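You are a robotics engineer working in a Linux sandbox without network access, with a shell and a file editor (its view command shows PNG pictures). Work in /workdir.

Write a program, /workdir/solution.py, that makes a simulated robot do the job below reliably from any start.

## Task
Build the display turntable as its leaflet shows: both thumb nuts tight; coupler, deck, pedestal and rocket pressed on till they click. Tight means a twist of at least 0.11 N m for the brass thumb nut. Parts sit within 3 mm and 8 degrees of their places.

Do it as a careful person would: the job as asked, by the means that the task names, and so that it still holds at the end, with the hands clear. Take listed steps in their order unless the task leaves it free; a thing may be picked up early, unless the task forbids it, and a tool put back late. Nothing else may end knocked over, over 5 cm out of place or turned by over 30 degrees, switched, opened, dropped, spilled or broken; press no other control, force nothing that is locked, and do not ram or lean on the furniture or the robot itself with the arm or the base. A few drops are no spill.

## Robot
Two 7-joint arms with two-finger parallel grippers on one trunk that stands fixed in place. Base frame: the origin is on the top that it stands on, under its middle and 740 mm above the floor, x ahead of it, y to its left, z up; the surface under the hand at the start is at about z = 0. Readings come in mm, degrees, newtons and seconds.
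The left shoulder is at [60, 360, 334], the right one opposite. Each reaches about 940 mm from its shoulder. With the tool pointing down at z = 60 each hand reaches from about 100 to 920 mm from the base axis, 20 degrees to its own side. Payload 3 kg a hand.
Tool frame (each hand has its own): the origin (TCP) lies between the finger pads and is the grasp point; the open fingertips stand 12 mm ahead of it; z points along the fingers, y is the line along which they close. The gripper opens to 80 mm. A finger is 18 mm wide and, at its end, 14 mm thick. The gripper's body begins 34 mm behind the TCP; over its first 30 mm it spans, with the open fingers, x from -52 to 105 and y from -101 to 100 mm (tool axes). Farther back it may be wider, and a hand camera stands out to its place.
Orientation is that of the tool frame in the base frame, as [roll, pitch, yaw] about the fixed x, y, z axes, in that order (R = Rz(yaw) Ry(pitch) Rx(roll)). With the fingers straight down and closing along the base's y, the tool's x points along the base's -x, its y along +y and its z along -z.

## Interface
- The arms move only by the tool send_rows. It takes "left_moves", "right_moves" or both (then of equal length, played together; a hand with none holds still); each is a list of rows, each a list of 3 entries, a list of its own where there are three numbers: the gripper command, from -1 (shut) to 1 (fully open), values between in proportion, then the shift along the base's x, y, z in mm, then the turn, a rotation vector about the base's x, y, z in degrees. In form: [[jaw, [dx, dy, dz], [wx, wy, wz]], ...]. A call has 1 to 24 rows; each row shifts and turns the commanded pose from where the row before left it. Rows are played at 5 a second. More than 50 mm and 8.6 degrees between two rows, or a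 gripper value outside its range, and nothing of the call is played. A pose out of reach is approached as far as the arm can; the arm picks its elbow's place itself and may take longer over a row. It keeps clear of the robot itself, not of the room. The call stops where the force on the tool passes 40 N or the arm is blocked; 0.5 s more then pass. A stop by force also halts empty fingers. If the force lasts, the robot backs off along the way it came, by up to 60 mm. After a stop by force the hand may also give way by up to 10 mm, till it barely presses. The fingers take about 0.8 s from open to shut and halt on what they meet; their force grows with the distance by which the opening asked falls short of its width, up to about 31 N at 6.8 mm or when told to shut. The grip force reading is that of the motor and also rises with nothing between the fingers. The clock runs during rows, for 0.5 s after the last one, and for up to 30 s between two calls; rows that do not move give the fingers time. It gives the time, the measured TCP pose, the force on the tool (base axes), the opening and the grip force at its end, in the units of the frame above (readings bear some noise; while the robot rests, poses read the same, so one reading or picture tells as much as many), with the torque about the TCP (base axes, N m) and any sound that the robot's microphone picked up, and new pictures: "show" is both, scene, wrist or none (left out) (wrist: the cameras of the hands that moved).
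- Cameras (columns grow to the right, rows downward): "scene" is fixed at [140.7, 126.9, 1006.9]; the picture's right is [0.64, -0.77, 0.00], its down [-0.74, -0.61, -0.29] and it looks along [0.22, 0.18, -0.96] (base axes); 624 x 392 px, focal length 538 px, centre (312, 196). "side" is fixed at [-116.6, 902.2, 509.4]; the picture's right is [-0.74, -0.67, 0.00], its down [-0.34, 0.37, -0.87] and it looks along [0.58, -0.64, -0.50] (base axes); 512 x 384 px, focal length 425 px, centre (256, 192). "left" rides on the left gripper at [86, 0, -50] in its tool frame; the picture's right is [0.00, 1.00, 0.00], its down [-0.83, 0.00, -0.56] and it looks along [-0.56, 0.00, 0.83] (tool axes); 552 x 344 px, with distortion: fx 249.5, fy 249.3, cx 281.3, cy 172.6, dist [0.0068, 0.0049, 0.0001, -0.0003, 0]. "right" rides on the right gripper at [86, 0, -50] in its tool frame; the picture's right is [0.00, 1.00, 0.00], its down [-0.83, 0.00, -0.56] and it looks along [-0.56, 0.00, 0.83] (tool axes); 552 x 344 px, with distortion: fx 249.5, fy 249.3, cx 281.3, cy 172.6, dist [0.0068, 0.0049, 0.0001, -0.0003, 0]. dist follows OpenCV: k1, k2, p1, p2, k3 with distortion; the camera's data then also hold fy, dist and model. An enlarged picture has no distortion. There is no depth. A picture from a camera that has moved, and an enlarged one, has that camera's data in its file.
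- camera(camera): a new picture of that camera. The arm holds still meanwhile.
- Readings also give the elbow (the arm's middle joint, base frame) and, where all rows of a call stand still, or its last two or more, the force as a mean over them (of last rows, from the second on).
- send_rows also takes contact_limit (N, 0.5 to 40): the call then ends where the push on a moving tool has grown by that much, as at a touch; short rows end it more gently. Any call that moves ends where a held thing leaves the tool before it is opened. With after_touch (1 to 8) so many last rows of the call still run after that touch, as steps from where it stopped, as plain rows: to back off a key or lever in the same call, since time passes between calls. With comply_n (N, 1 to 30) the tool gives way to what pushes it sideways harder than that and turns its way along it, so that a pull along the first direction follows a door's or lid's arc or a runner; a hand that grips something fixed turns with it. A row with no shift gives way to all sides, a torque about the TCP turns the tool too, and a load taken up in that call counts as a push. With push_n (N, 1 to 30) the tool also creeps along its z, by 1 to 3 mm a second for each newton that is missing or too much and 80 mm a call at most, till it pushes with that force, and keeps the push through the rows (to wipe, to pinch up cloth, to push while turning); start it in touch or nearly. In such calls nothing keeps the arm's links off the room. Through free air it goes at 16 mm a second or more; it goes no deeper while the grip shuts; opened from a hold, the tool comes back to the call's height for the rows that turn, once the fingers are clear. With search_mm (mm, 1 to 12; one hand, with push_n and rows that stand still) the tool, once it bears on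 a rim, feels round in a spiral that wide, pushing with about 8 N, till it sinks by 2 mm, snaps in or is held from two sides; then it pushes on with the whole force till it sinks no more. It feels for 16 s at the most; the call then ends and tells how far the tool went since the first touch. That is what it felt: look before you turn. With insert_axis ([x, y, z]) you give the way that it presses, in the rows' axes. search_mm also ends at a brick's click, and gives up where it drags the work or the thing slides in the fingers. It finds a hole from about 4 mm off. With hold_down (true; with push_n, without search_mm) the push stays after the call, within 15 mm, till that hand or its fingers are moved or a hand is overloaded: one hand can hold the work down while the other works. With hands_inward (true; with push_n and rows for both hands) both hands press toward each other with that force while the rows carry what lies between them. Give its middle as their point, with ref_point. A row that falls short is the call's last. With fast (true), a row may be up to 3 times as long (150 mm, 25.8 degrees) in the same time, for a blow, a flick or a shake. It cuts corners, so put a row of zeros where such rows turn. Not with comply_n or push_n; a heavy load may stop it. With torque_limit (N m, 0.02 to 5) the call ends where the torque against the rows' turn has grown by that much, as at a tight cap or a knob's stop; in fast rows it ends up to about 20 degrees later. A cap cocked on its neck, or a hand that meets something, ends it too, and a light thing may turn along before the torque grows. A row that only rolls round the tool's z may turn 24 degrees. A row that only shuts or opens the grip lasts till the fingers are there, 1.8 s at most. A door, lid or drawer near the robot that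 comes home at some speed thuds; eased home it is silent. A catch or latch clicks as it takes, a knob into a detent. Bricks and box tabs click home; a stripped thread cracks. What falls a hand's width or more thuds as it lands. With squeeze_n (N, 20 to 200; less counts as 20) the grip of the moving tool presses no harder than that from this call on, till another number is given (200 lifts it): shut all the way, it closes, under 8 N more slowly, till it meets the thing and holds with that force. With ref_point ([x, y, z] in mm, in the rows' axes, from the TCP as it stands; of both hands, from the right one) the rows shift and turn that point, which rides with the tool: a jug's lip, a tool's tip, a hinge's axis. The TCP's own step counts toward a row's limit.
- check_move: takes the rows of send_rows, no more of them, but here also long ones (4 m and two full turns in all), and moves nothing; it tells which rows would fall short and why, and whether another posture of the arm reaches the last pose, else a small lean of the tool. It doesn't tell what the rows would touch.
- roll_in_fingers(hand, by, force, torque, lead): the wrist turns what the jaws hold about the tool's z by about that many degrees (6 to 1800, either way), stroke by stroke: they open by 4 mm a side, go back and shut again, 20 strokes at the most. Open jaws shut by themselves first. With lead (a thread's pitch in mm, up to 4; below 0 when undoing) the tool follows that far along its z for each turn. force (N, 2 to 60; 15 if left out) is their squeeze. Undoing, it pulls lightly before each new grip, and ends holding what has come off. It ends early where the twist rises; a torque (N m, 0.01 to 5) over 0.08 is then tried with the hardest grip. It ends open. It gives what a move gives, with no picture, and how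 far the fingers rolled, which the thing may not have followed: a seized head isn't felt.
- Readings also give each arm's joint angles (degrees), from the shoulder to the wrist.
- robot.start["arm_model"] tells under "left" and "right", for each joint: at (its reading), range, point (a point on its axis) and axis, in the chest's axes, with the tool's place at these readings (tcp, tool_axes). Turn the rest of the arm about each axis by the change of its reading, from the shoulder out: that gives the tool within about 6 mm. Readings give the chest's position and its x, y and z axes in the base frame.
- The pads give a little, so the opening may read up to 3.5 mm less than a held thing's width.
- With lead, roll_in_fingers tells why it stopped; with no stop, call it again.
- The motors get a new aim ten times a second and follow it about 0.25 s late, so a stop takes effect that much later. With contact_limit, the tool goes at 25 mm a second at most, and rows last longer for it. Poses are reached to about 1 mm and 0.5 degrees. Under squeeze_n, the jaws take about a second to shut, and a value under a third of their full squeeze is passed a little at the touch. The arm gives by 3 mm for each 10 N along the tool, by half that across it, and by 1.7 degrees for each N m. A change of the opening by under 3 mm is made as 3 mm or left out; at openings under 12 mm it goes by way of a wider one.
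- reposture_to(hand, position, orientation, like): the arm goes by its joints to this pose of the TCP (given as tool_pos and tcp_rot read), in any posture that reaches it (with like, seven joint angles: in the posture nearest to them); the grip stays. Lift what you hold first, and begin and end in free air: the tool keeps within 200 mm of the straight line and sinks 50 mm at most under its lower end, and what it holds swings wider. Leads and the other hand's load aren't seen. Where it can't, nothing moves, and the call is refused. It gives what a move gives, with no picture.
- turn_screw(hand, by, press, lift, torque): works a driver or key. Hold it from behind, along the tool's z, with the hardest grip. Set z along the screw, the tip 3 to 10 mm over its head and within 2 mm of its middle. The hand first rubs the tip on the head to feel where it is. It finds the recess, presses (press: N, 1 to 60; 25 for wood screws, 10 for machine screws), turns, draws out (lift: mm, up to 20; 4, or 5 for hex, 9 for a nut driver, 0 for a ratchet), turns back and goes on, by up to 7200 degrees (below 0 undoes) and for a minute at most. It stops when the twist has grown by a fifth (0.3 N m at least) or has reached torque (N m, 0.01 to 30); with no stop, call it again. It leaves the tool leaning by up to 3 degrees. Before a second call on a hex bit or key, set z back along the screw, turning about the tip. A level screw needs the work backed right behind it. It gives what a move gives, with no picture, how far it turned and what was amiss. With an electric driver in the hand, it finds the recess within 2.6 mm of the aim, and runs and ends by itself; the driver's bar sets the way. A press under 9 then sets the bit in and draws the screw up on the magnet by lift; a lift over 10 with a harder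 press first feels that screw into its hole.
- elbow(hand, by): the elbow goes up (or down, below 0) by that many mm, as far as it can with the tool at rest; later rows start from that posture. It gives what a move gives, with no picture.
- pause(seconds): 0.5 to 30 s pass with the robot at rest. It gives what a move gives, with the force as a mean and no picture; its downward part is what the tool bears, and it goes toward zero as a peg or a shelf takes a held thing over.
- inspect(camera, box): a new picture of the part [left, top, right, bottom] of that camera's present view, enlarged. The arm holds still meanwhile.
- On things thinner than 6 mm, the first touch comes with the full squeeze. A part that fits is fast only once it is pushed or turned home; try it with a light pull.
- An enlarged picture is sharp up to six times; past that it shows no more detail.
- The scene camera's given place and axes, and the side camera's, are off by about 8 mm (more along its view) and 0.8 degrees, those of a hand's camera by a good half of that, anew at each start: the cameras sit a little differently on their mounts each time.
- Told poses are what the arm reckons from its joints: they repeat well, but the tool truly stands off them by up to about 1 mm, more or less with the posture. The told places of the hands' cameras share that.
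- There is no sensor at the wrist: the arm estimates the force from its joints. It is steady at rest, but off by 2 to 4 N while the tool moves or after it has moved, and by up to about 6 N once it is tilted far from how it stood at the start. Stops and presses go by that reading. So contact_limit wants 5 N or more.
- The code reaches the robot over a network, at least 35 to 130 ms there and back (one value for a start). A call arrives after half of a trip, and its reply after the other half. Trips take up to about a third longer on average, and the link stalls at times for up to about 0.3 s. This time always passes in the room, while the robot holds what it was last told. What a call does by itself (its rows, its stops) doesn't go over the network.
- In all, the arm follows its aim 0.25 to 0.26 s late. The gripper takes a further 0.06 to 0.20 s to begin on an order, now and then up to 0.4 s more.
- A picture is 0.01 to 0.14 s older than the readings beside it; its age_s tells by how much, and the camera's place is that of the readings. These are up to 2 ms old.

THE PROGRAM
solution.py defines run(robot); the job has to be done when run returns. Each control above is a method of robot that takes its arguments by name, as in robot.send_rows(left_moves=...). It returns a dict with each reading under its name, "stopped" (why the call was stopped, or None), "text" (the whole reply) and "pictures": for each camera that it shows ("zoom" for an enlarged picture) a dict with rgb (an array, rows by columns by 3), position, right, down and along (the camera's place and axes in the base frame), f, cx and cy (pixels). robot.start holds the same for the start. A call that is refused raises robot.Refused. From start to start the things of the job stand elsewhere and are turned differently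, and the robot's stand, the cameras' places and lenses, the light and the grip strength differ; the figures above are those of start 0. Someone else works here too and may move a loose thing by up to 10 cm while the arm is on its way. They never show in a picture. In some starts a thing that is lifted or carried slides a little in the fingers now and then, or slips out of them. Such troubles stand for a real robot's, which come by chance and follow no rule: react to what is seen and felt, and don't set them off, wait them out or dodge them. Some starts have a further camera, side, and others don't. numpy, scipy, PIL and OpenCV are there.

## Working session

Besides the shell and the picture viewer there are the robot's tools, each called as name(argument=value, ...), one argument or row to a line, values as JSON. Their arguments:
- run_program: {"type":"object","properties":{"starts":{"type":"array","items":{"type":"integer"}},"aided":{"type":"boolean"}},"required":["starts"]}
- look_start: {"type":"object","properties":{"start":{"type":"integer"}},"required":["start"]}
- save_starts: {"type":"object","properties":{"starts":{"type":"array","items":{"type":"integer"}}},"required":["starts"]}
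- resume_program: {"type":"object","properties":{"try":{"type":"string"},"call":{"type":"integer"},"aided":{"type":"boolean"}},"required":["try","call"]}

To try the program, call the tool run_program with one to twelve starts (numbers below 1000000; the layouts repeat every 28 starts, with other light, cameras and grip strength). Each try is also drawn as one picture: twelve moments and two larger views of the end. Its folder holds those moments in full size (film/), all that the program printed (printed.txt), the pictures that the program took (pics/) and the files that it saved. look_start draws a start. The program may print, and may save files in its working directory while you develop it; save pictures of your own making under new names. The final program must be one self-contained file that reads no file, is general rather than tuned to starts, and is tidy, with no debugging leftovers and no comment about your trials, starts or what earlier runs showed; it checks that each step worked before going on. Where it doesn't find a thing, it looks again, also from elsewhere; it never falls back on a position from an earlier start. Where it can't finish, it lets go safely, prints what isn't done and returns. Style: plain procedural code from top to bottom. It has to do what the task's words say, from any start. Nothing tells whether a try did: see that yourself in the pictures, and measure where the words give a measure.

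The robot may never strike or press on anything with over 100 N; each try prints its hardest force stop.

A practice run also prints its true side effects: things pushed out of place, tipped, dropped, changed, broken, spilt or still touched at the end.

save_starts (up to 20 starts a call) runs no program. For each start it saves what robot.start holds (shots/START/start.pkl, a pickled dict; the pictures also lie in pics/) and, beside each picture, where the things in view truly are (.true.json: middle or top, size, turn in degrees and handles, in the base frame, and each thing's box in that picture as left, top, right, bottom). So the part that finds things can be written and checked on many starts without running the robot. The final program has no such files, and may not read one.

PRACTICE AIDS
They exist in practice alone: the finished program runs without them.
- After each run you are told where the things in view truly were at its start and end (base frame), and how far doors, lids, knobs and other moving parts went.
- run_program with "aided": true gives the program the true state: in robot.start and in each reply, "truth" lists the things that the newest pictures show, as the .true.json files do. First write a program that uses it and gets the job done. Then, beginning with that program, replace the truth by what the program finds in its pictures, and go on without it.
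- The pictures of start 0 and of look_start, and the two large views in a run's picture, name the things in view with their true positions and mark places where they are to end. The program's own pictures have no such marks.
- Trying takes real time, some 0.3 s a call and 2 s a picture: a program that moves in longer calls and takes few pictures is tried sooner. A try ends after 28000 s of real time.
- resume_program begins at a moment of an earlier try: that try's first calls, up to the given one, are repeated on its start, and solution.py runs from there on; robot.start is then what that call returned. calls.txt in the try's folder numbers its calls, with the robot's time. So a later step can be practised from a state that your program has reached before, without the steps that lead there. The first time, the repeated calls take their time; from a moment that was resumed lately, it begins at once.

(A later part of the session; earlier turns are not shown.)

run_program(
  starts=[332,333,334,335,336,337,338,339,340,341,342,343],
)

```text
start 332: the program ran to its end; ended at 1723 s after 1065 calls; force stops 0; side effects: none; picture: runs/046_start332/film.png
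truly, at the start (base frame, mm): square turntable plinth middle [340.0, 170.0, 28.0], turned -90.0 degrees; teal gear motor middle [251.0, 347.0, 18.0], turned -112.0 degrees; nylon spacer middle [495.0, 144.0, 10.0], turned 132.0 degrees; nylon spacer middle [513.0, 375.0, 10.0], turned -24.0 degrees; roller post middle [468.0, 253.0, 21.0], turned 103.0 degrees; roller post middle [487.0, 188.0, 21.0], turned 37.0 degrees; roller post middle [510.0, 241.0, 21.0], turned -100.0 degrees; roller post middle [418.0, 51.0, 21.0], turned 23.0 degrees; brass thumb nut middle [460.0, 317.0, 7.0], turned 101.0 degrees; brass thumb nut middle [161.0, 229.0, 7.0], turned 61.0 degrees; cross coupler middle [285.0, 464.0, 13.0], turned 54.0 degrees; round card deck middle [245.0, -43.0, 10.0], turned 88.0 degrees; round pedestal middle [379.0, -51.0, 21.0], turned -24.0 degrees; model rocket middle [522.0, -142.0, 15.0], turned 100.0 degrees; turntable leaflet middle [634.0, 170.0, 133.0], turned -90.0 degrees; pin rack middle [390.0, 375.0, 7.0], turned -90.0 degrees
truly, at the end (base frame, mm): square turntable plinth middle [340.0, 167.0, 28.0], turned -104.0 degrees; teal gear motor middle [334.0, 142.0, 46.0], turned -104.0 degrees; nylon spacer middle [306.0, 161.0, 37.0], turned 143.0 degrees; nylon spacer middle [367.0, 146.0, 37.0], turned -68.0 degrees; roller post middle [397.0, 203.0, 48.0], turned 121.0 degrees; roller post middle [281.0, 132.0, 48.0], turned -59.0 degrees; roller post middle [375.0, 109.0, 48.0], turned -149.0 degrees; roller post middle [304.0, 225.0, 48.0], turned -149.0 degrees; brass thumb nut middle [367.0, 146.0, 55.0], turned 45.0 degrees; brass thumb nut middle [306.0, 161.0, 55.0], turned -29.0 degrees; cross coupler middle [340.0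, 167.0, 68.0], turned 76.0 degrees; round card deck middle [340.0, 167.0, 79.0], turned 118.0 degrees; round pedestal middle [340.0, 167.0, 93.0], turned -10.0 degrees; model rocket middle [340.0, 167.0, 146.0], turned -19.0 degrees; turntable leaflet middle [634.0, 170.0, 133.0], turned -90.0 degrees; motor test rig middle [350.0, -520.0, 30.0], turned -90.0 degrees
The turntable is built.

start 333: the program ran to its end; ended at 1468 s after 952 calls; force stops 0; side effects: none; picture: runs/046_start333/film.png
truly, at the start (base frame, mm): square turntable plinth middle [344.0, 468.0, 28.0], turned -91.0 degrees; teal gear motor middle [319.0, 616.0, 18.0], turned -92.0 degrees; nylon spacer middle [491.0, 647.0, 10.0], turned 144.0 degrees; nylon spacer middle [207.0, 603.0, 10.0], turned 58.0 degrees; roller post middle [125.0, 620.0, 21.0], turned 33.0 degrees; roller post middle [487.0, 580.0, 21.0], turned 163.0 degrees; roller post middle [467.0, 463.0, 21.0], turned 15.0 degrees; roller post middle [477.0, 733.0, 21.0], turned 37.0 degrees; brass thumb nut middle [438.0, 623.0, 7.0], turned 126.0 degrees; brass thumb nut middle [485.0, 356.0, 7.0], turned -53.0 degrees; cross coupler middle [156.0, 715.0, 13.0], turned 92.0 degrees; round card deck middle [307.0, 240.0, 10.0], turned -93.0 degrees; round pedestal middle [547.0, 162.0, 21.0], turned -66.0 degrees; model rocket middle [457.0, 207.0, 44.0], turned -77.0 degrees; white banana plug middle [482.0, -18.0, 6.0], turned 0.0 degrees; white banana plug middle [440.0, -18.0, 6.0], turned 0.0 degrees
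truly, at the end (base frame, mm): square turntable plinth middle [343.0, 468.0, 28.0], turned -93.0 degrees; teal gear motor middle [342.0, 442.0, 46.0], turned -93.0 degrees; nylon spacer middle [374.0, 452.0, 37.0], turned 140.0 degrees; nylon spacer middle [311.0, 456.0, 37.0], turned 25.0 degrees; roller post middle [293.0, 422.0, 48.0], turned 132.0 degrees; roller post middle [394.0, 513.0, 48.0], turned 132.0 degrees; roller post middle [388.0, 417.0, 48.0], turned 42.0 degrees; roller post middle [298.0, 518.0, 48.0], turned -138.0 degrees; brass thumb nut middle [374.0, 452.0, 55.0], turned 63.0 degrees; brass thumb nut middle [311.0, 455.0, 55.0], turned 141.0 degrees; cross coupler middle [343.0, 467.0, 68.0], turned 87.0 degrees; round card deck middle [343.0, 467.0, 79.0], turned -156.0 degrees; round pedestal middle [343.0, 467.0, 93.0], turned 21.0 degrees; model rocket middle [343.0, 467.0, 146.0], turned -3.0 degrees; blue patch lead middle [373.0, 78.0, 3.0]; white patch lead middle [461.0, 78.0, 3.0]
Trouble: the nut has slipped out of the fingers.
The turntable is built.

start 334: the program ran to its end; ended at 1399 s after 943 calls; force stops 1, the hardest at 40 N; side effects: none; picture: runs/046_start334/film.png
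truly, at the start (base frame, mm): square turntable plinth middle [290.0, 120.0, 28.0], turned -90.0 degrees; teal gear motor middle [204.0, 287.0, 18.0], turned -74.0 degrees; nylon spacer middle [426.0, 386.0, 10.0], turned 93.0 degrees; nylon spacer middle [385.0, 270.0, 10.0], turned -149.0 degrees; roller post middle [378.0, 380.0, 21.0], turned -93.0 degrees; roller post middle [422.0, 168.0, 21.0], turned -78.0 degrees; roller post middle [445.0, 37.0, 21.0], turned -68.0 degrees; roller post middle [411.0, 74.0, 21.0], turned -83.0 degrees; brass thumb nut middle [364.0, 2.0, 7.0], turned -84.0 degrees; brass thumb nut middle [426.0, 332.0, 7.0], turned -22.0 degrees; cross coupler middle [229.0, 405.0, 13.0], turned -153.0 degrees; round card deck middle [211.0, -76.0, 10.0], turned 93.0 degrees; round pedestal middle [391.0, -66.0, 21.0], turned 81.0 degrees; model rocket middle [419.0, -149.0, 15.0], turned -7.0 degrees; turntable leaflet middle [584.0, 120.0, 133.0], turned -90.0 degrees; pin rack middle [340.0, 325.0, 7.0], turned -90.0 degrees
truly, at the end (base frame, mm): square turntable plinth middle [290.0, 123.0, 28.0], turned -92.0 degrees; teal gear motor middle [289.0, 97.0, 46.0], turned -93.0 degrees; nylon spacer middle [258.0, 110.0, 37.0], turned 61.0 degrees; nylon spacer middle [321.0, 108.0, 37.0], turned 178.0 degrees; roller post middle [336.0, 73.0, 48.0], turned -137.0 degrees; roller post middle [340.0, 169.0, 48.0], turned -47.0 degrees; roller post middle [240.0, 77.0, 48.0], turned -47.0 degrees; roller post middle [244.0, 173.0, 48.0], turned 43.0 degrees; brass thumb nut middle [321.0, 108.0, 55.0], turned -77.0 degrees; brass thumb nut middle [258.0, 110.0, 55.0], turned -113.0 degrees; cross coupler middle [290.0, 123.0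, 68.0], turned -95.0 degrees; round card deck middle [290.0, 123.0, 79.0], turned 162.0 degrees; round pedestal middle [290.0, 123.0, 93.0], turned 41.0 degrees; model rocket middle [290.0, 123.0, 146.0], turned -9.0 degrees; turntable leaflet middle [584.0, 120.0, 133.0], turned -90.0 degrees; wiring chart middle [584.0, -570.0, 133.0], turned -90.0 degrees
Trouble: the coupler has slipped out of the fingers.
The turntable is built.

start 335: the program ran to its end; ended at 1395 s after 931 calls; force stops 0; side effects: none; picture: runs/046_start335/film.png
truly, at the start (base frame, mm): square turntable plinth middle [290.0, 120.0, 28.0], turned -90.0 degrees; teal gear motor middle [193.0, 274.0, 18.0], turned -102.0 degrees; nylon spacer middle [418.0, 20.0, 10.0], turned 82.0 degrees; nylon spacer middle [292.0, 239.0, 10.0], turned 47.0 degrees; roller post middle [420.0, 354.0, 21.0], turned -14.0 degrees; roller post middle [386.0, 254.0, 21.0], turned 131.0 degrees; roller post middle [288.0, 285.0, 21.0], turned 73.0 degrees; roller post middle [411.0, 86.0, 21.0], turned 170.0 degrees; brass thumb nut middle [436.0, 215.0, 7.0], turned -41.0 degrees; brass thumb nut middle [273.0, 331.0, 7.0], turned -161.0 degrees; cross coupler middle [223.0, 417.0, 13.0], turned 62.0 degrees; round card deck middle [273.0, -104.0, 10.0], turned -72.0 degrees; round pedestal middle [440.0, -39.0, 21.0], turned 48.0 degrees; model rocket middle [434.0, 148.0, 15.0], turned 21.0 degrees; turntable leaflet middle [584.0, 120.0, 133.0], turned -90.0 degrees; pin rack middle [340.0, 325.0, 7.0], turned -90.0 degrees
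truly, at the end (base frame, mm): square turntable plinth middle [290.0, 119.0, 28.0], turned -97.0 degrees; teal gear motor middle [287.0, 93.0, 46.0], turned -97.0 degrees; nylon spacer middle [320.0, 101.0, 37.0], turned 75.0 degrees; nylon spacer middle [258.0, 109.0, 37.0], turned 177.0 degrees; roller post middle [237.0, 77.0, 48.0], turned -52.0 degrees; roller post middle [248.0, 172.0, 48.0], turned -142.0 degrees; roller post middle [343.0, 161.0, 48.0], turned -52.0 degrees; roller post middle [332.0, 66.0, 48.0], turned -142.0 degrees; brass thumb nut middle [257.0, 108.0, 55.0], turned -73.0 degrees; brass thumb nut middle [320.0, 101.0, 55.0], turned -119.0 degrees; cross coupler middle [290.0, 119.0, 68.0], turned 84.0 degrees; round card deck middle [290.0, 119.0, 79.0], turned -4.0 degrees; round pedestal middle [290.0, 119.0, 93.0], turned 40.0 degrees; model rocket middle [290.0, 119.0, 146.0], turned -11.0 degrees; turntable leaflet middle [584.0, 120.0, 133.0], turned -90.0 degrees; wiring chart middle [584.0, -570.0, 133.0], turned -90.0 degrees
The turntable is built.

start 336: the program ran to its end; ended at 1658 s after 1009 calls; force stops 0; side effects: none; picture: runs/046_start336/film.png
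truly, at the start (base frame, mm): square turntable plinth middle [332.0, 261.0, 28.0], turned -92.0 degrees; teal gear motor middle [295.0, 414.0, 18.0], turned -90.0 degrees; nylon spacer middle [469.0, 552.0, 10.0], turned 31.0 degrees; nylon spacer middle [475.0, 485.0, 10.0], turned -8.0 degrees; roller post middle [450.0, 336.0, 21.0], turned 97.0 degrees; roller post middle [493.0, 404.0, 21.0], turned -63.0 degrees; roller post middle [517.0, 515.0, 21.0], turned 80.0 degrees; roller post middle [462.0, 281.0, 21.0], turned -166.0 degrees; brass thumb nut middle [448.0, 423.0, 7.0], turned -144.0 degrees; brass thumb nut middle [338.0, 487.0, 7.0], turned 136.0 degrees; cross coupler middle [150.0, 502.0, 13.0], turned 68.0 degrees; round card deck middle [353.0, 38.0, 10.0], turned -79.0 degrees; round pedestal middle [472.0, 229.0, 21.0], turned -166.0 degrees; model rocket middle [523.0, 0.0, 13.0], turned 60.0 degrees; turntable leaflet middle [634.0, 270.0, 133.0], turned -90.0 degrees; pin rack middle [390.0, 475.0, 7.0], turned -90.0 degrees
truly, at the end (base frame, mm): square turntable plinth middle [336.0, 257.0, 28.0], turned -107.0 degrees; teal gear motor middle [329.0, 233.0, 46.0], turned -107.0 degrees; nylon spacer middle [302.0, 253.0, 37.0], turned 109.0 degrees; nylon spacer middle [363.0, 234.0, 37.0], turned -25.0 degrees; roller post middle [397.0, 289.0, 48.0], turned 118.0 degrees; roller post middle [369.0, 197.0, 48.0], turned -152.0 degrees; roller post middle [305.0, 317.0, 48.0], turned -152.0 degrees; roller post middle [276.0, 225.0, 48.0], turned -62.0 degrees; brass thumb nut middle [362.0, 235.0, 55.0], turned -168.0 degrees; brass thumb nut middle [302.0, 253.0, 55.0], turned 143.0 degrees; cross coupler middle [336.0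, 257.0, 68.0], turned 73.0 degrees; round card deck middle [336.0, 257.0, 79.0], turned -22.0 degrees; round pedestal middle [336.0, 257.0, 93.0], turned -108.0 degrees; model rocket middle [336.0, 257.0, 146.0], turned -108.0 degrees; turntable leaflet middle [634.0, 270.0, 133.0], turned -90.0 degrees; motor test rig middle [350.0, -420.0, 30.0], turned -90.0 degrees
The turntable is built.

start 337: the program ran to its end; ended at 2300 s after 1326 calls; force stops 0; side effects: none; picture: runs/046_start337/film.png
truly, at the start (base frame, mm): square turntable plinth middle [346.0, 360.0, 28.0], turned -87.0 degrees; teal gear motor middle [301.0, 520.0, 18.0], turned -101.0 degrees; nylon spacer middle [492.0, 605.0, 10.0], turned 16.0 degrees; nylon spacer middle [182.0, 264.0, 10.0], turned -3.0 degrees; roller post middle [172.0, 583.0, 21.0], turned -20.0 degrees; roller post middle [420.0, 490.0, 21.0], turned -11.0 degrees; roller post middle [496.0, 426.0, 21.0], turned 149.0 degrees; roller post middle [211.0, 479.0, 21.0], turned 44.0 degrees; brass thumb nut middle [129.0, 459.0, 7.0], turned -44.0 degrees; brass thumb nut middle [444.0, 594.0, 7.0], turned -151.0 degrees; cross coupler middle [297.0, 649.0, 13.0], turned 22.0 degrees; round card deck middle [286.0, 149.0, 10.0], turned -82.0 degrees; round pedestal middle [581.0, 153.0, 21.0], turned -65.0 degrees; model rocket middle [468.0, 92.0, 15.0], turned 92.0 degrees; turntable leaflet middle [630.0, 427.0, 133.0], turned -89.0 degrees; white patch lead middle [461.0, -22.0, 3.0]
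truly, at the end (base frame, mm): square turntable plinth middle [347.0, 358.0, 28.0], turned -92.0 degrees; teal gear motor middle [346.0, 332.0, 46.0], turned -92.0 degrees; nylon spacer middle [378.0, 343.0, 37.0], turned 21.0 degrees; nylon spacer middle [315.0, 345.0, 37.0], turned 94.0 degrees; roller post middle [297.0, 311.0, 48.0], turned -47.0 degrees; roller post middle [394.0, 308.0, 48.0], turned -137.0 degrees; roller post middle [397.0, 405.0, 48.0], turned 133.0 degrees; roller post middle [301.0, 407.0, 48.0], turned 43.0 degrees; brass thumb nut middle [315.0, 345.0, 55.0], turned -154.0 degrees; brass thumb nut middle [378.0, 343.0, 55.0], turned -162.0 degrees; cross coupler middle [347.0, 358.0, 68.0], turned -1.0 degrees; round card deck middle [347.0, 358.0, 79.0], turned -7.0 degrees; round pedestal middle [347.0, 358.0, 93.0], turned -51.0 degrees; model rocket middle [347.0, 358.0, 146.0], turned -2.0 degrees; blue patch lead middle [373.0, -22.0, 3.0]; white patch lead middle [461.0, -22.0, 3.0]
Trouble: the fingers have not closed on the spacer as they should.
Trouble: the motor has slipped out of the fingers.
Trouble: the nut has slipped out of the fingers.
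Trouble: the post has slipped out of the fingers.
The turntable is built.

start 338: the program ran to its end; ended at 546 s after 321 calls; force stops 0; side effects: none; picture: runs/046_start338/film.png
truly, at the start (base frame, mm): square turntable plinth middle [279.0, 314.0, 28.0], turned -95.0 degrees; teal gear motor middle [245.0, 464.0, 18.0], turned -90.0 degrees; nylon spacer middle [411.0, 365.0, 10.0], turned 105.0 degrees; nylon spacer middle [426.0, 541.0, 10.0], turned 5.0 degrees; roller post middle [469.0, 560.0, 21.0], turned 65.0 degrees; roller post middle [411.0, 321.0, 21.0], turned 1.0 degrees; roller post middle [301.0, 595.0, 21.0], turned -88.0 degrees; roller post middle [463.0, 302.0, 21.0], turned -25.0 degrees; brass thumb nut middle [390.0, 449.0, 7.0], turned 155.0 degrees; brass thumb nut middle [447.0, 426.0, 7.0], turned 21.0 degrees; cross coupler middle [104.0, 487.0, 13.0], turned 44.0 degrees; round card deck middle [206.0, 89.0, 10.0], turned -93.0 degrees; round pedestal middle [422.0, 220.0, 21.0], turned -94.0 degrees; model rocket middle [429.0, 72.0, 13.0], turned -124.0 degrees; pin rack middle [340.0, 525.0, 7.0], turned -90.0 degrees; white patch lead middle [411.0, -72.0, 3.0]
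truly, at the end (base frame, mm): square turntable plinth middle [280.0, 314.0, 28.0], turned -96.0 degrees; teal gear motor middle [278.0, 288.0, 46.0], turned -97.0 degrees; nylon spacer middle [310.0, 297.0, 37.0], turned -125.0 degrees; nylon spacer middle [248.0, 303.0, 37.0], turned 147.0 degrees; roller post middle [469.0, 560.0, 21.0], turned 65.0 degrees; roller post middle [411.0, 321.0, 21.0], turned 1.0 degrees; roller post middle [301.0, 595.0, 21.0], turned -88.0 degrees; roller post middle [463.0, 302.0, 21.0], turned -25.0 degrees; brass thumb nut middle [310.0, 296.0, 55.0], turned -161.0 degrees; brass thumb nut middle [248.0, 303.0, 59.0], turned -158.0 degrees; cross coupler middle [104.0, 487.0, 13.0], turned 44.0 degrees; round card deck middle [206.0, 89.0, 10.0], turned -93.0 degrees; round pedestal middle [422.0, 220.0, 21.0], turned -94.0 degrees; model rocket middle [429.0, 72.0, 13.0], turned -124.0 degrees; turntable leaflet middle [584.0, 320.0, 133.0], turned -90.0 degrees; wiring chart middle [584.0, -370.0, 133.0], turned -90.0 degrees
Trouble: the fingers have no room to turn the nut.
Trouble: the fingers have no room to turn the nut.
Trouble: the fingers have no room to turn the nut.
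Trouble: the fingers have no room to turn the nut.
Trouble: the fingers have no room to turn the nut.
Trouble: the fingers have no room to turn the nut.
Trouble: the fingers have no room to turn the nut.
Trouble: the fingers have no room to turn the nut.
Not done: tightening a nut, tightening a nut, tightening a nut, post, post, post, post, coupler, deck, pedestal, rocket.

start 339: the program ran to its end; ended at 1797 s after 1103 calls; force stops 0; side effects: none; picture: runs/046_start339/film.png
truly, at the start (base frame, mm): square turntable plinth middle [339.0, 262.0, 28.0], turned -92.0 degrees; teal gear motor middle [185.0, 444.0, 18.0], turned -135.0 degrees; nylon spacer middle [265.0, 475.0, 10.0], turned -80.0 degrees; nylon spacer middle [401.0, 384.0, 10.0], turned 135.0 degrees; roller post middle [525.0, 529.0, 21.0], turned 131.0 degrees; roller post middle [486.0, 420.0, 21.0], turned 65.0 degrees; roller post middle [197.0, 283.0, 21.0], turned -55.0 degrees; roller post middle [461.0, 337.0, 21.0], turned 26.0 degrees; brass thumb nut middle [472.0, 283.0, 7.0], turned 111.0 degrees; brass thumb nut middle [468.0, 237.0, 7.0], turned 47.0 degrees; cross coupler middle [259.0, 559.0, 13.0], turned 87.0 degrees; round card deck middle [225.0, 57.0, 10.0], turned -80.0 degrees; round pedestal middle [462.0, 82.0, 21.0], turned 107.0 degrees; model rocket middle [541.0, -22.0, 15.0], turned 139.0 degrees; pin rack middle [390.0, 475.0, 7.0], turned -90.0 degrees; turntable leaflet middle [634.0, 270.0, 133.0], turned -90.0 degrees
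truly, at the end (base frame, mm): square turntable plinth middle [340.0, 258.0, 28.0], turned -100.0 degrees; teal gear motor middle [335.0, 233.0, 46.0], turned -100.0 degrees; nylon spacer middle [307.0, 250.0, 37.0], turned -135.0 degrees; nylon spacer middle [368.0, 239.0, 37.0], turned 111.0 degrees; roller post middle [284.0, 218.0, 48.0], turned -54.0 degrees; roller post middle [379.0, 202.0, 48.0], turned 36.0 degrees; roller post middle [300.0, 313.0, 48.0], turned -144.0 degrees; roller post middle [395.0, 298.0, 48.0], turned -55.0 degrees; brass thumb nut middle [306.0, 249.0, 55.0], turned 173.0 degrees; brass thumb nut middle [368.0, 239.0, 55.0], turned 36.0 degrees; cross coupler middle [339.0, 258.0, 68.0], turned -100.0 degrees; round card deck middle [339.0, 258.0, 79.0], turned 17.0 degrees; round pedestal middle [339.0, 258.0, 93.0], turned -161.0 degrees; model rocket middle [339.0, 258.0, 146.0], turned -99.0 degrees; turntable leaflet middle [634.0, 270.0, 133.0], turned -90.0 degrees; motor test rig middle [350.0, -420.0, 30.0], turned -90.0 degrees
Trouble: the pedestal has slipped out of the fingers.
The turntable is built.

start 340: the program ran to its end; ended at 1493 s after 943 calls; force stops 0; side effects: none; picture: runs/046_start340/film.png
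truly, at the start (base frame, mm): square turntable plinth middle [314.0, 256.0, 28.0], turned -96.0 degrees; teal gear motor middle [281.0, 426.0, 18.0], turned -93.0 degrees; nylon spacer middle [493.0, 262.0, 10.0], turned -115.0 degrees; nylon spacer middle [264.0, 504.0, 10.0], turned 160.0 degrees; roller post middle [326.0, 509.0, 21.0], turned -53.0 degrees; roller post middle [443.0, 493.0, 21.0], turned -65.0 degrees; roller post middle [518.0, 524.0, 21.0], turned -74.0 degrees; roller post middle [504.0, 315.0, 21.0], turned 143.0 degrees; brass thumb nut middle [444.0, 538.0, 7.0], turned -148.0 degrees; brass thumb nut middle [491.0, 406.0, 7.0], turned -48.0 degrees; cross coupler middle [122.0, 503.0, 13.0], turned 86.0 degrees; round card deck middle [260.0, 44.0, 10.0], turned 104.0 degrees; round pedestal middle [475.0, 189.0, 21.0], turned -64.0 degrees; model rocket middle [452.0, 96.0, 15.0], turned -167.0 degrees; pin rack middle [390.0, 475.0, 7.0], turned -90.0 degrees; turntable leaflet middle [634.0, 270.0, 133.0], turned -90.0 degrees
truly, at the end (base frame, mm): square turntable plinth middle [312.0, 255.0, 28.0], turned -98.0 degrees; teal gear motor middle [308.0, 230.0, 46.0], turned -98.0 degrees; nylon spacer middle [341.0, 237.0, 37.0], turned -108.0 degrees; nylon spacer middle [279.0, 246.0, 37.0], turned 108.0 degrees; roller post middle [367.0, 296.0, 48.0], turned -53.0 degrees; roller post middle [258.0, 214.0, 48.0], turned 127.0 degrees; roller post middle [271.0, 310.0, 48.0], turned 38.0 degrees; roller post middle [353.0, 201.0, 48.0], turned 38.0 degrees; brass thumb nut middle [341.0, 237.0, 55.0], turned -176.0 degrees; brass thumb nut middle [279.0, 246.0, 55.0], turned -7.0 degrees; cross coupler middle [312.0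, 255.0, 68.0], turned 171.0 degrees; round card deck middle [312.0, 255.0, 79.0], turned 171.0 degrees; round pedestal middle [312.0, 255.0, 93.0], turned -42.0 degrees; model rocket middle [312.0, 255.0, 146.0], turned -13.0 degrees; turntable leaflet middle [634.0, 270.0, 133.0], turned -90.0 degrees; motor test rig middle [350.0, -420.0, 30.0], turned -90.0 degrees
The turntable is built.

start 341: the program ran to its end; ended at 1542 s after 973 calls; force stops 0; side effects: none; picture: runs/046_start341/film.png
truly, at the start (base frame, mm): square turntable plinth middle [290.0, 120.0, 28.0], turned -90.0 degrees; teal gear motor middle [130.0, 144.0, 18.0], turned 114.0 degrees; nylon spacer middle [216.0, 264.0, 10.0], turned 44.0 degrees; nylon spacer middle [395.0, 403.0, 10.0], turned 50.0 degrees; roller post middle [271.0, 274.0, 21.0], turned 3.0 degrees; roller post middle [387.0, 286.0, 21.0], turned 141.0 degrees; roller post middle [430.0, 299.0, 21.0], turned 45.0 degrees; roller post middle [438.0, 113.0, 21.0], turned -11.0 degrees; brass thumb nut middle [293.0, 397.0, 7.0], turned 43.0 degrees; brass thumb nut middle [412.0, 172.0, 7.0], turned 41.0 degrees; cross coupler middle [200.0, 377.0, 13.0], turned -140.0 degrees; round card deck middle [165.0, -98.0, 10.0], turned -70.0 degrees; round pedestal middle [427.0, 7.0, 21.0], turned 90.0 degrees; model rocket middle [357.0, -62.0, 15.0], turned -93.0 degrees; turntable leaflet middle [584.0, 120.0, 133.0], turned -90.0 degrees; pin rack middle [340.0, 325.0, 7.0], turned -90.0 degrees
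truly, at the end (base frame, mm): square turntable plinth middle [349.0, 123.0, 28.0], turned -68.0 degrees; teal gear motor middle [358.0, 99.0, 46.0], turned -68.0 degrees; nylon spacer middle [383.0, 122.0, 37.0], turned -155.0 degrees; nylon spacer middle [324.0, 98.0, 37.0], turned 58.0 degrees; roller post middle [411.0, 96.0, 48.0], turned 67.0 degrees; roller post middle [322.0, 61.0, 48.0], turned 155.0 degrees; roller post middle [286.0, 150.0, 48.0], turned -112.0 degrees; roller post middle [376.0, 186.0, 48.0], turned -24.0 degrees; brass thumb nut middle [325.0, 98.0, 55.0], turned 116.0 degrees; brass thumb nut middle [383.0, 122.0, 55.0], turned 23.0 degrees; cross coupler middle [349.0, 123.0, 68.0], turned -68.0 degrees; round card deck middle [349.0, 123.0, 79.0], turned 72.0 degrees; round pedestal middle [349.0, 123.0, 93.0], turned 97.0 degrees; model rocket middle [349.0, 123.0, 146.0], turned -68.0 degrees; turntable leaflet middle [584.0, 120.0, 133.0], turned -90.0 degrees; wiring chart middle [584.0, -570.0, 133.0], turned -90.0 degrees
The turntable is built.

start 342: the program ran to its end; ended at 1366 s after 940 calls; force stops 0; side effects: none; picture: runs/046_start342/film.png
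truly, at the start (base frame, mm): square turntable plinth middle [300.0, 119.0, 28.0], turned -92.0 degrees; teal gear motor middle [230.0, 279.0, 18.0], turned -88.0 degrees; nylon spacer middle [430.0, 140.0, 10.0], turned 41.0 degrees; nylon spacer middle [145.0, 206.0, 10.0], turned -98.0 degrees; roller post middle [384.0, 376.0, 21.0], turned -111.0 degrees; roller post middle [550.0, 388.0, 21.0], turned -60.0 degrees; roller post middle [478.0, 413.0, 21.0], turned -146.0 degrees; roller post middle [329.0, -35.0, 21.0], turned 41.0 degrees; brass thumb nut middle [392.0, 270.0, 7.0], turned 13.0 degrees; brass thumb nut middle [397.0, 318.0, 7.0], turned 133.0 degrees; cross coupler middle [205.0, 431.0, 13.0], turned -98.0 degrees; round card deck middle [201.0, -98.0, 10.0], turned -10.0 degrees; round pedestal middle [122.0, 49.0, 21.0], turned -26.0 degrees; model rocket middle [484.0, -155.0, 15.0], turned -149.0 degrees; turntable leaflet middle [584.0, 120.0, 133.0], turned -90.0 degrees; pin rack middle [340.0, 325.0, 7.0], turned -90.0 degrees
truly, at the end (base frame, mm): square turntable plinth middle [301.0, 119.0, 28.0], turned -94.0 degrees; teal gear motor middle [299.0, 93.0, 46.0], turned -95.0 degrees; nylon spacer middle [331.0, 102.0, 37.0], turned 21.0 degrees; roller post middle [256.0, 171.0, 48.0], turned -139.0 degrees; roller post middle [249.0, 74.0, 48.0], turned 131.0 degrees; roller post middle [352.0, 163.0, 48.0], turned 130.0 degrees; roller post middle [345.0, 66.0, 48.0], turned 41.0 degrees; brass thumb nut middle [331.0, 102.0, 55.0], turned -28.0 degrees; brass thumb nut middle [268.0, 107.0, 55.0], turned 122.0 degrees; cross coupler middle [301.0, 118.0, 68.0], turned -95.0 degrees; round card deck middle [301.0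, 118.0, 79.0], turned 15.0 degrees; round pedestal middle [301.0, 118.0, 93.0], turned 14.0 degrees; model rocket middle [301.0, 118.0, 146.0], turned -4.0 degrees; turntable leaflet middle [584.0, 120.0, 133.0], turned -90.0 degrees; wiring chart middle [584.0, -570.0, 133.0], turned -90.0 degrees; pin rack middle [340.0, 325.0, 7.0], turned -90.0 degrees
The turntable is built.

start 343: the program ran to its end; ended at 1555 s after 993 calls; force stops 0; side effects: none; picture: runs/046_start343/film.png
truly, at the start (base frame, mm): square turntable plinth middle [290.0, 120.0, 28.0], turned -90.0 degrees; teal gear motor middle [245.0, 264.0, 18.0], turned -90.0 degrees; nylon spacer middle [418.0, 269.0, 10.0], turned 96.0 degrees; nylon spacer middle [440.0, 327.0, 10.0], turned 126.0 degrees; roller post middle [389.0, 294.0, 21.0], turned -90.0 degrees; roller post middle [451.0, 113.0, 21.0], turned 23.0 degrees; roller post middle [386.0, 411.0, 21.0], turned -13.0 degrees; roller post middle [407.0, 102.0, 21.0], turned -153.0 degrees; brass thumb nut middle [439.0, 179.0, 7.0], turned 12.0 degrees; brass thumb nut middle [427.0, -30.0, 7.0], turned -96.0 degrees; cross coupler middle [212.0, 365.0, 13.0], turned -50.0 degrees; round card deck middle [267.0, -112.0, 10.0], turned -101.0 degrees; round pedestal middle [429.0, 41.0, 21.0], turned -141.0 degrees; model rocket middle [407.0, -155.0, 15.0], turned 95.0 degrees; turntable leaflet middle [584.0, 120.0, 133.0], turned -90.0 degrees; white patch lead middle [411.0, -272.0, 3.0]
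truly, at the end (base frame, mm): square turntable plinth middle [288.0, 121.0, 28.0], turned -93.0 degrees; teal gear motor middle [286.0, 95.0, 46.0], turned -94.0 degrees; nylon spacer middle [318.0, 105.0, 37.0], turned 63.0 degrees; nylon spacer middle [255.0, 109.0, 37.0], turned 107.0 degrees; roller post middle [333.0, 70.0, 48.0], turned -138.0 degrees; roller post middle [338.0, 166.0, 48.0], turned -49.0 degrees; roller post middle [237.0, 76.0, 48.0], turned -49.0 degrees; roller post middle [243.0, 172.0, 48.0], turned 42.0 degrees; brass thumb nut middle [256.0, 108.0, 55.0], turned 2.0 degrees; brass thumb nut middle [318.0, 105.0, 55.0], turned -138.0 degrees; cross coupler middle [288.0, 120.0, 68.0], turned -4.0 degrees; round card deck middle [288.0, 120.0, 79.0], turned -79.0 degrees; round pedestal middle [288.0, 120.0, 93.0], turned -177.0 degrees; model rocket middle [288.0, 120.0, 146.0], turned -3.0 degrees; turntable leaflet middle [584.0, 120.0, 133.0], turned -90.0 degrees; wiring chart middle [584.0, -570.0, 133.0], turned -90.0 degrees
Trouble: the post has slipped out of the fingers.
The turntable is built.
```

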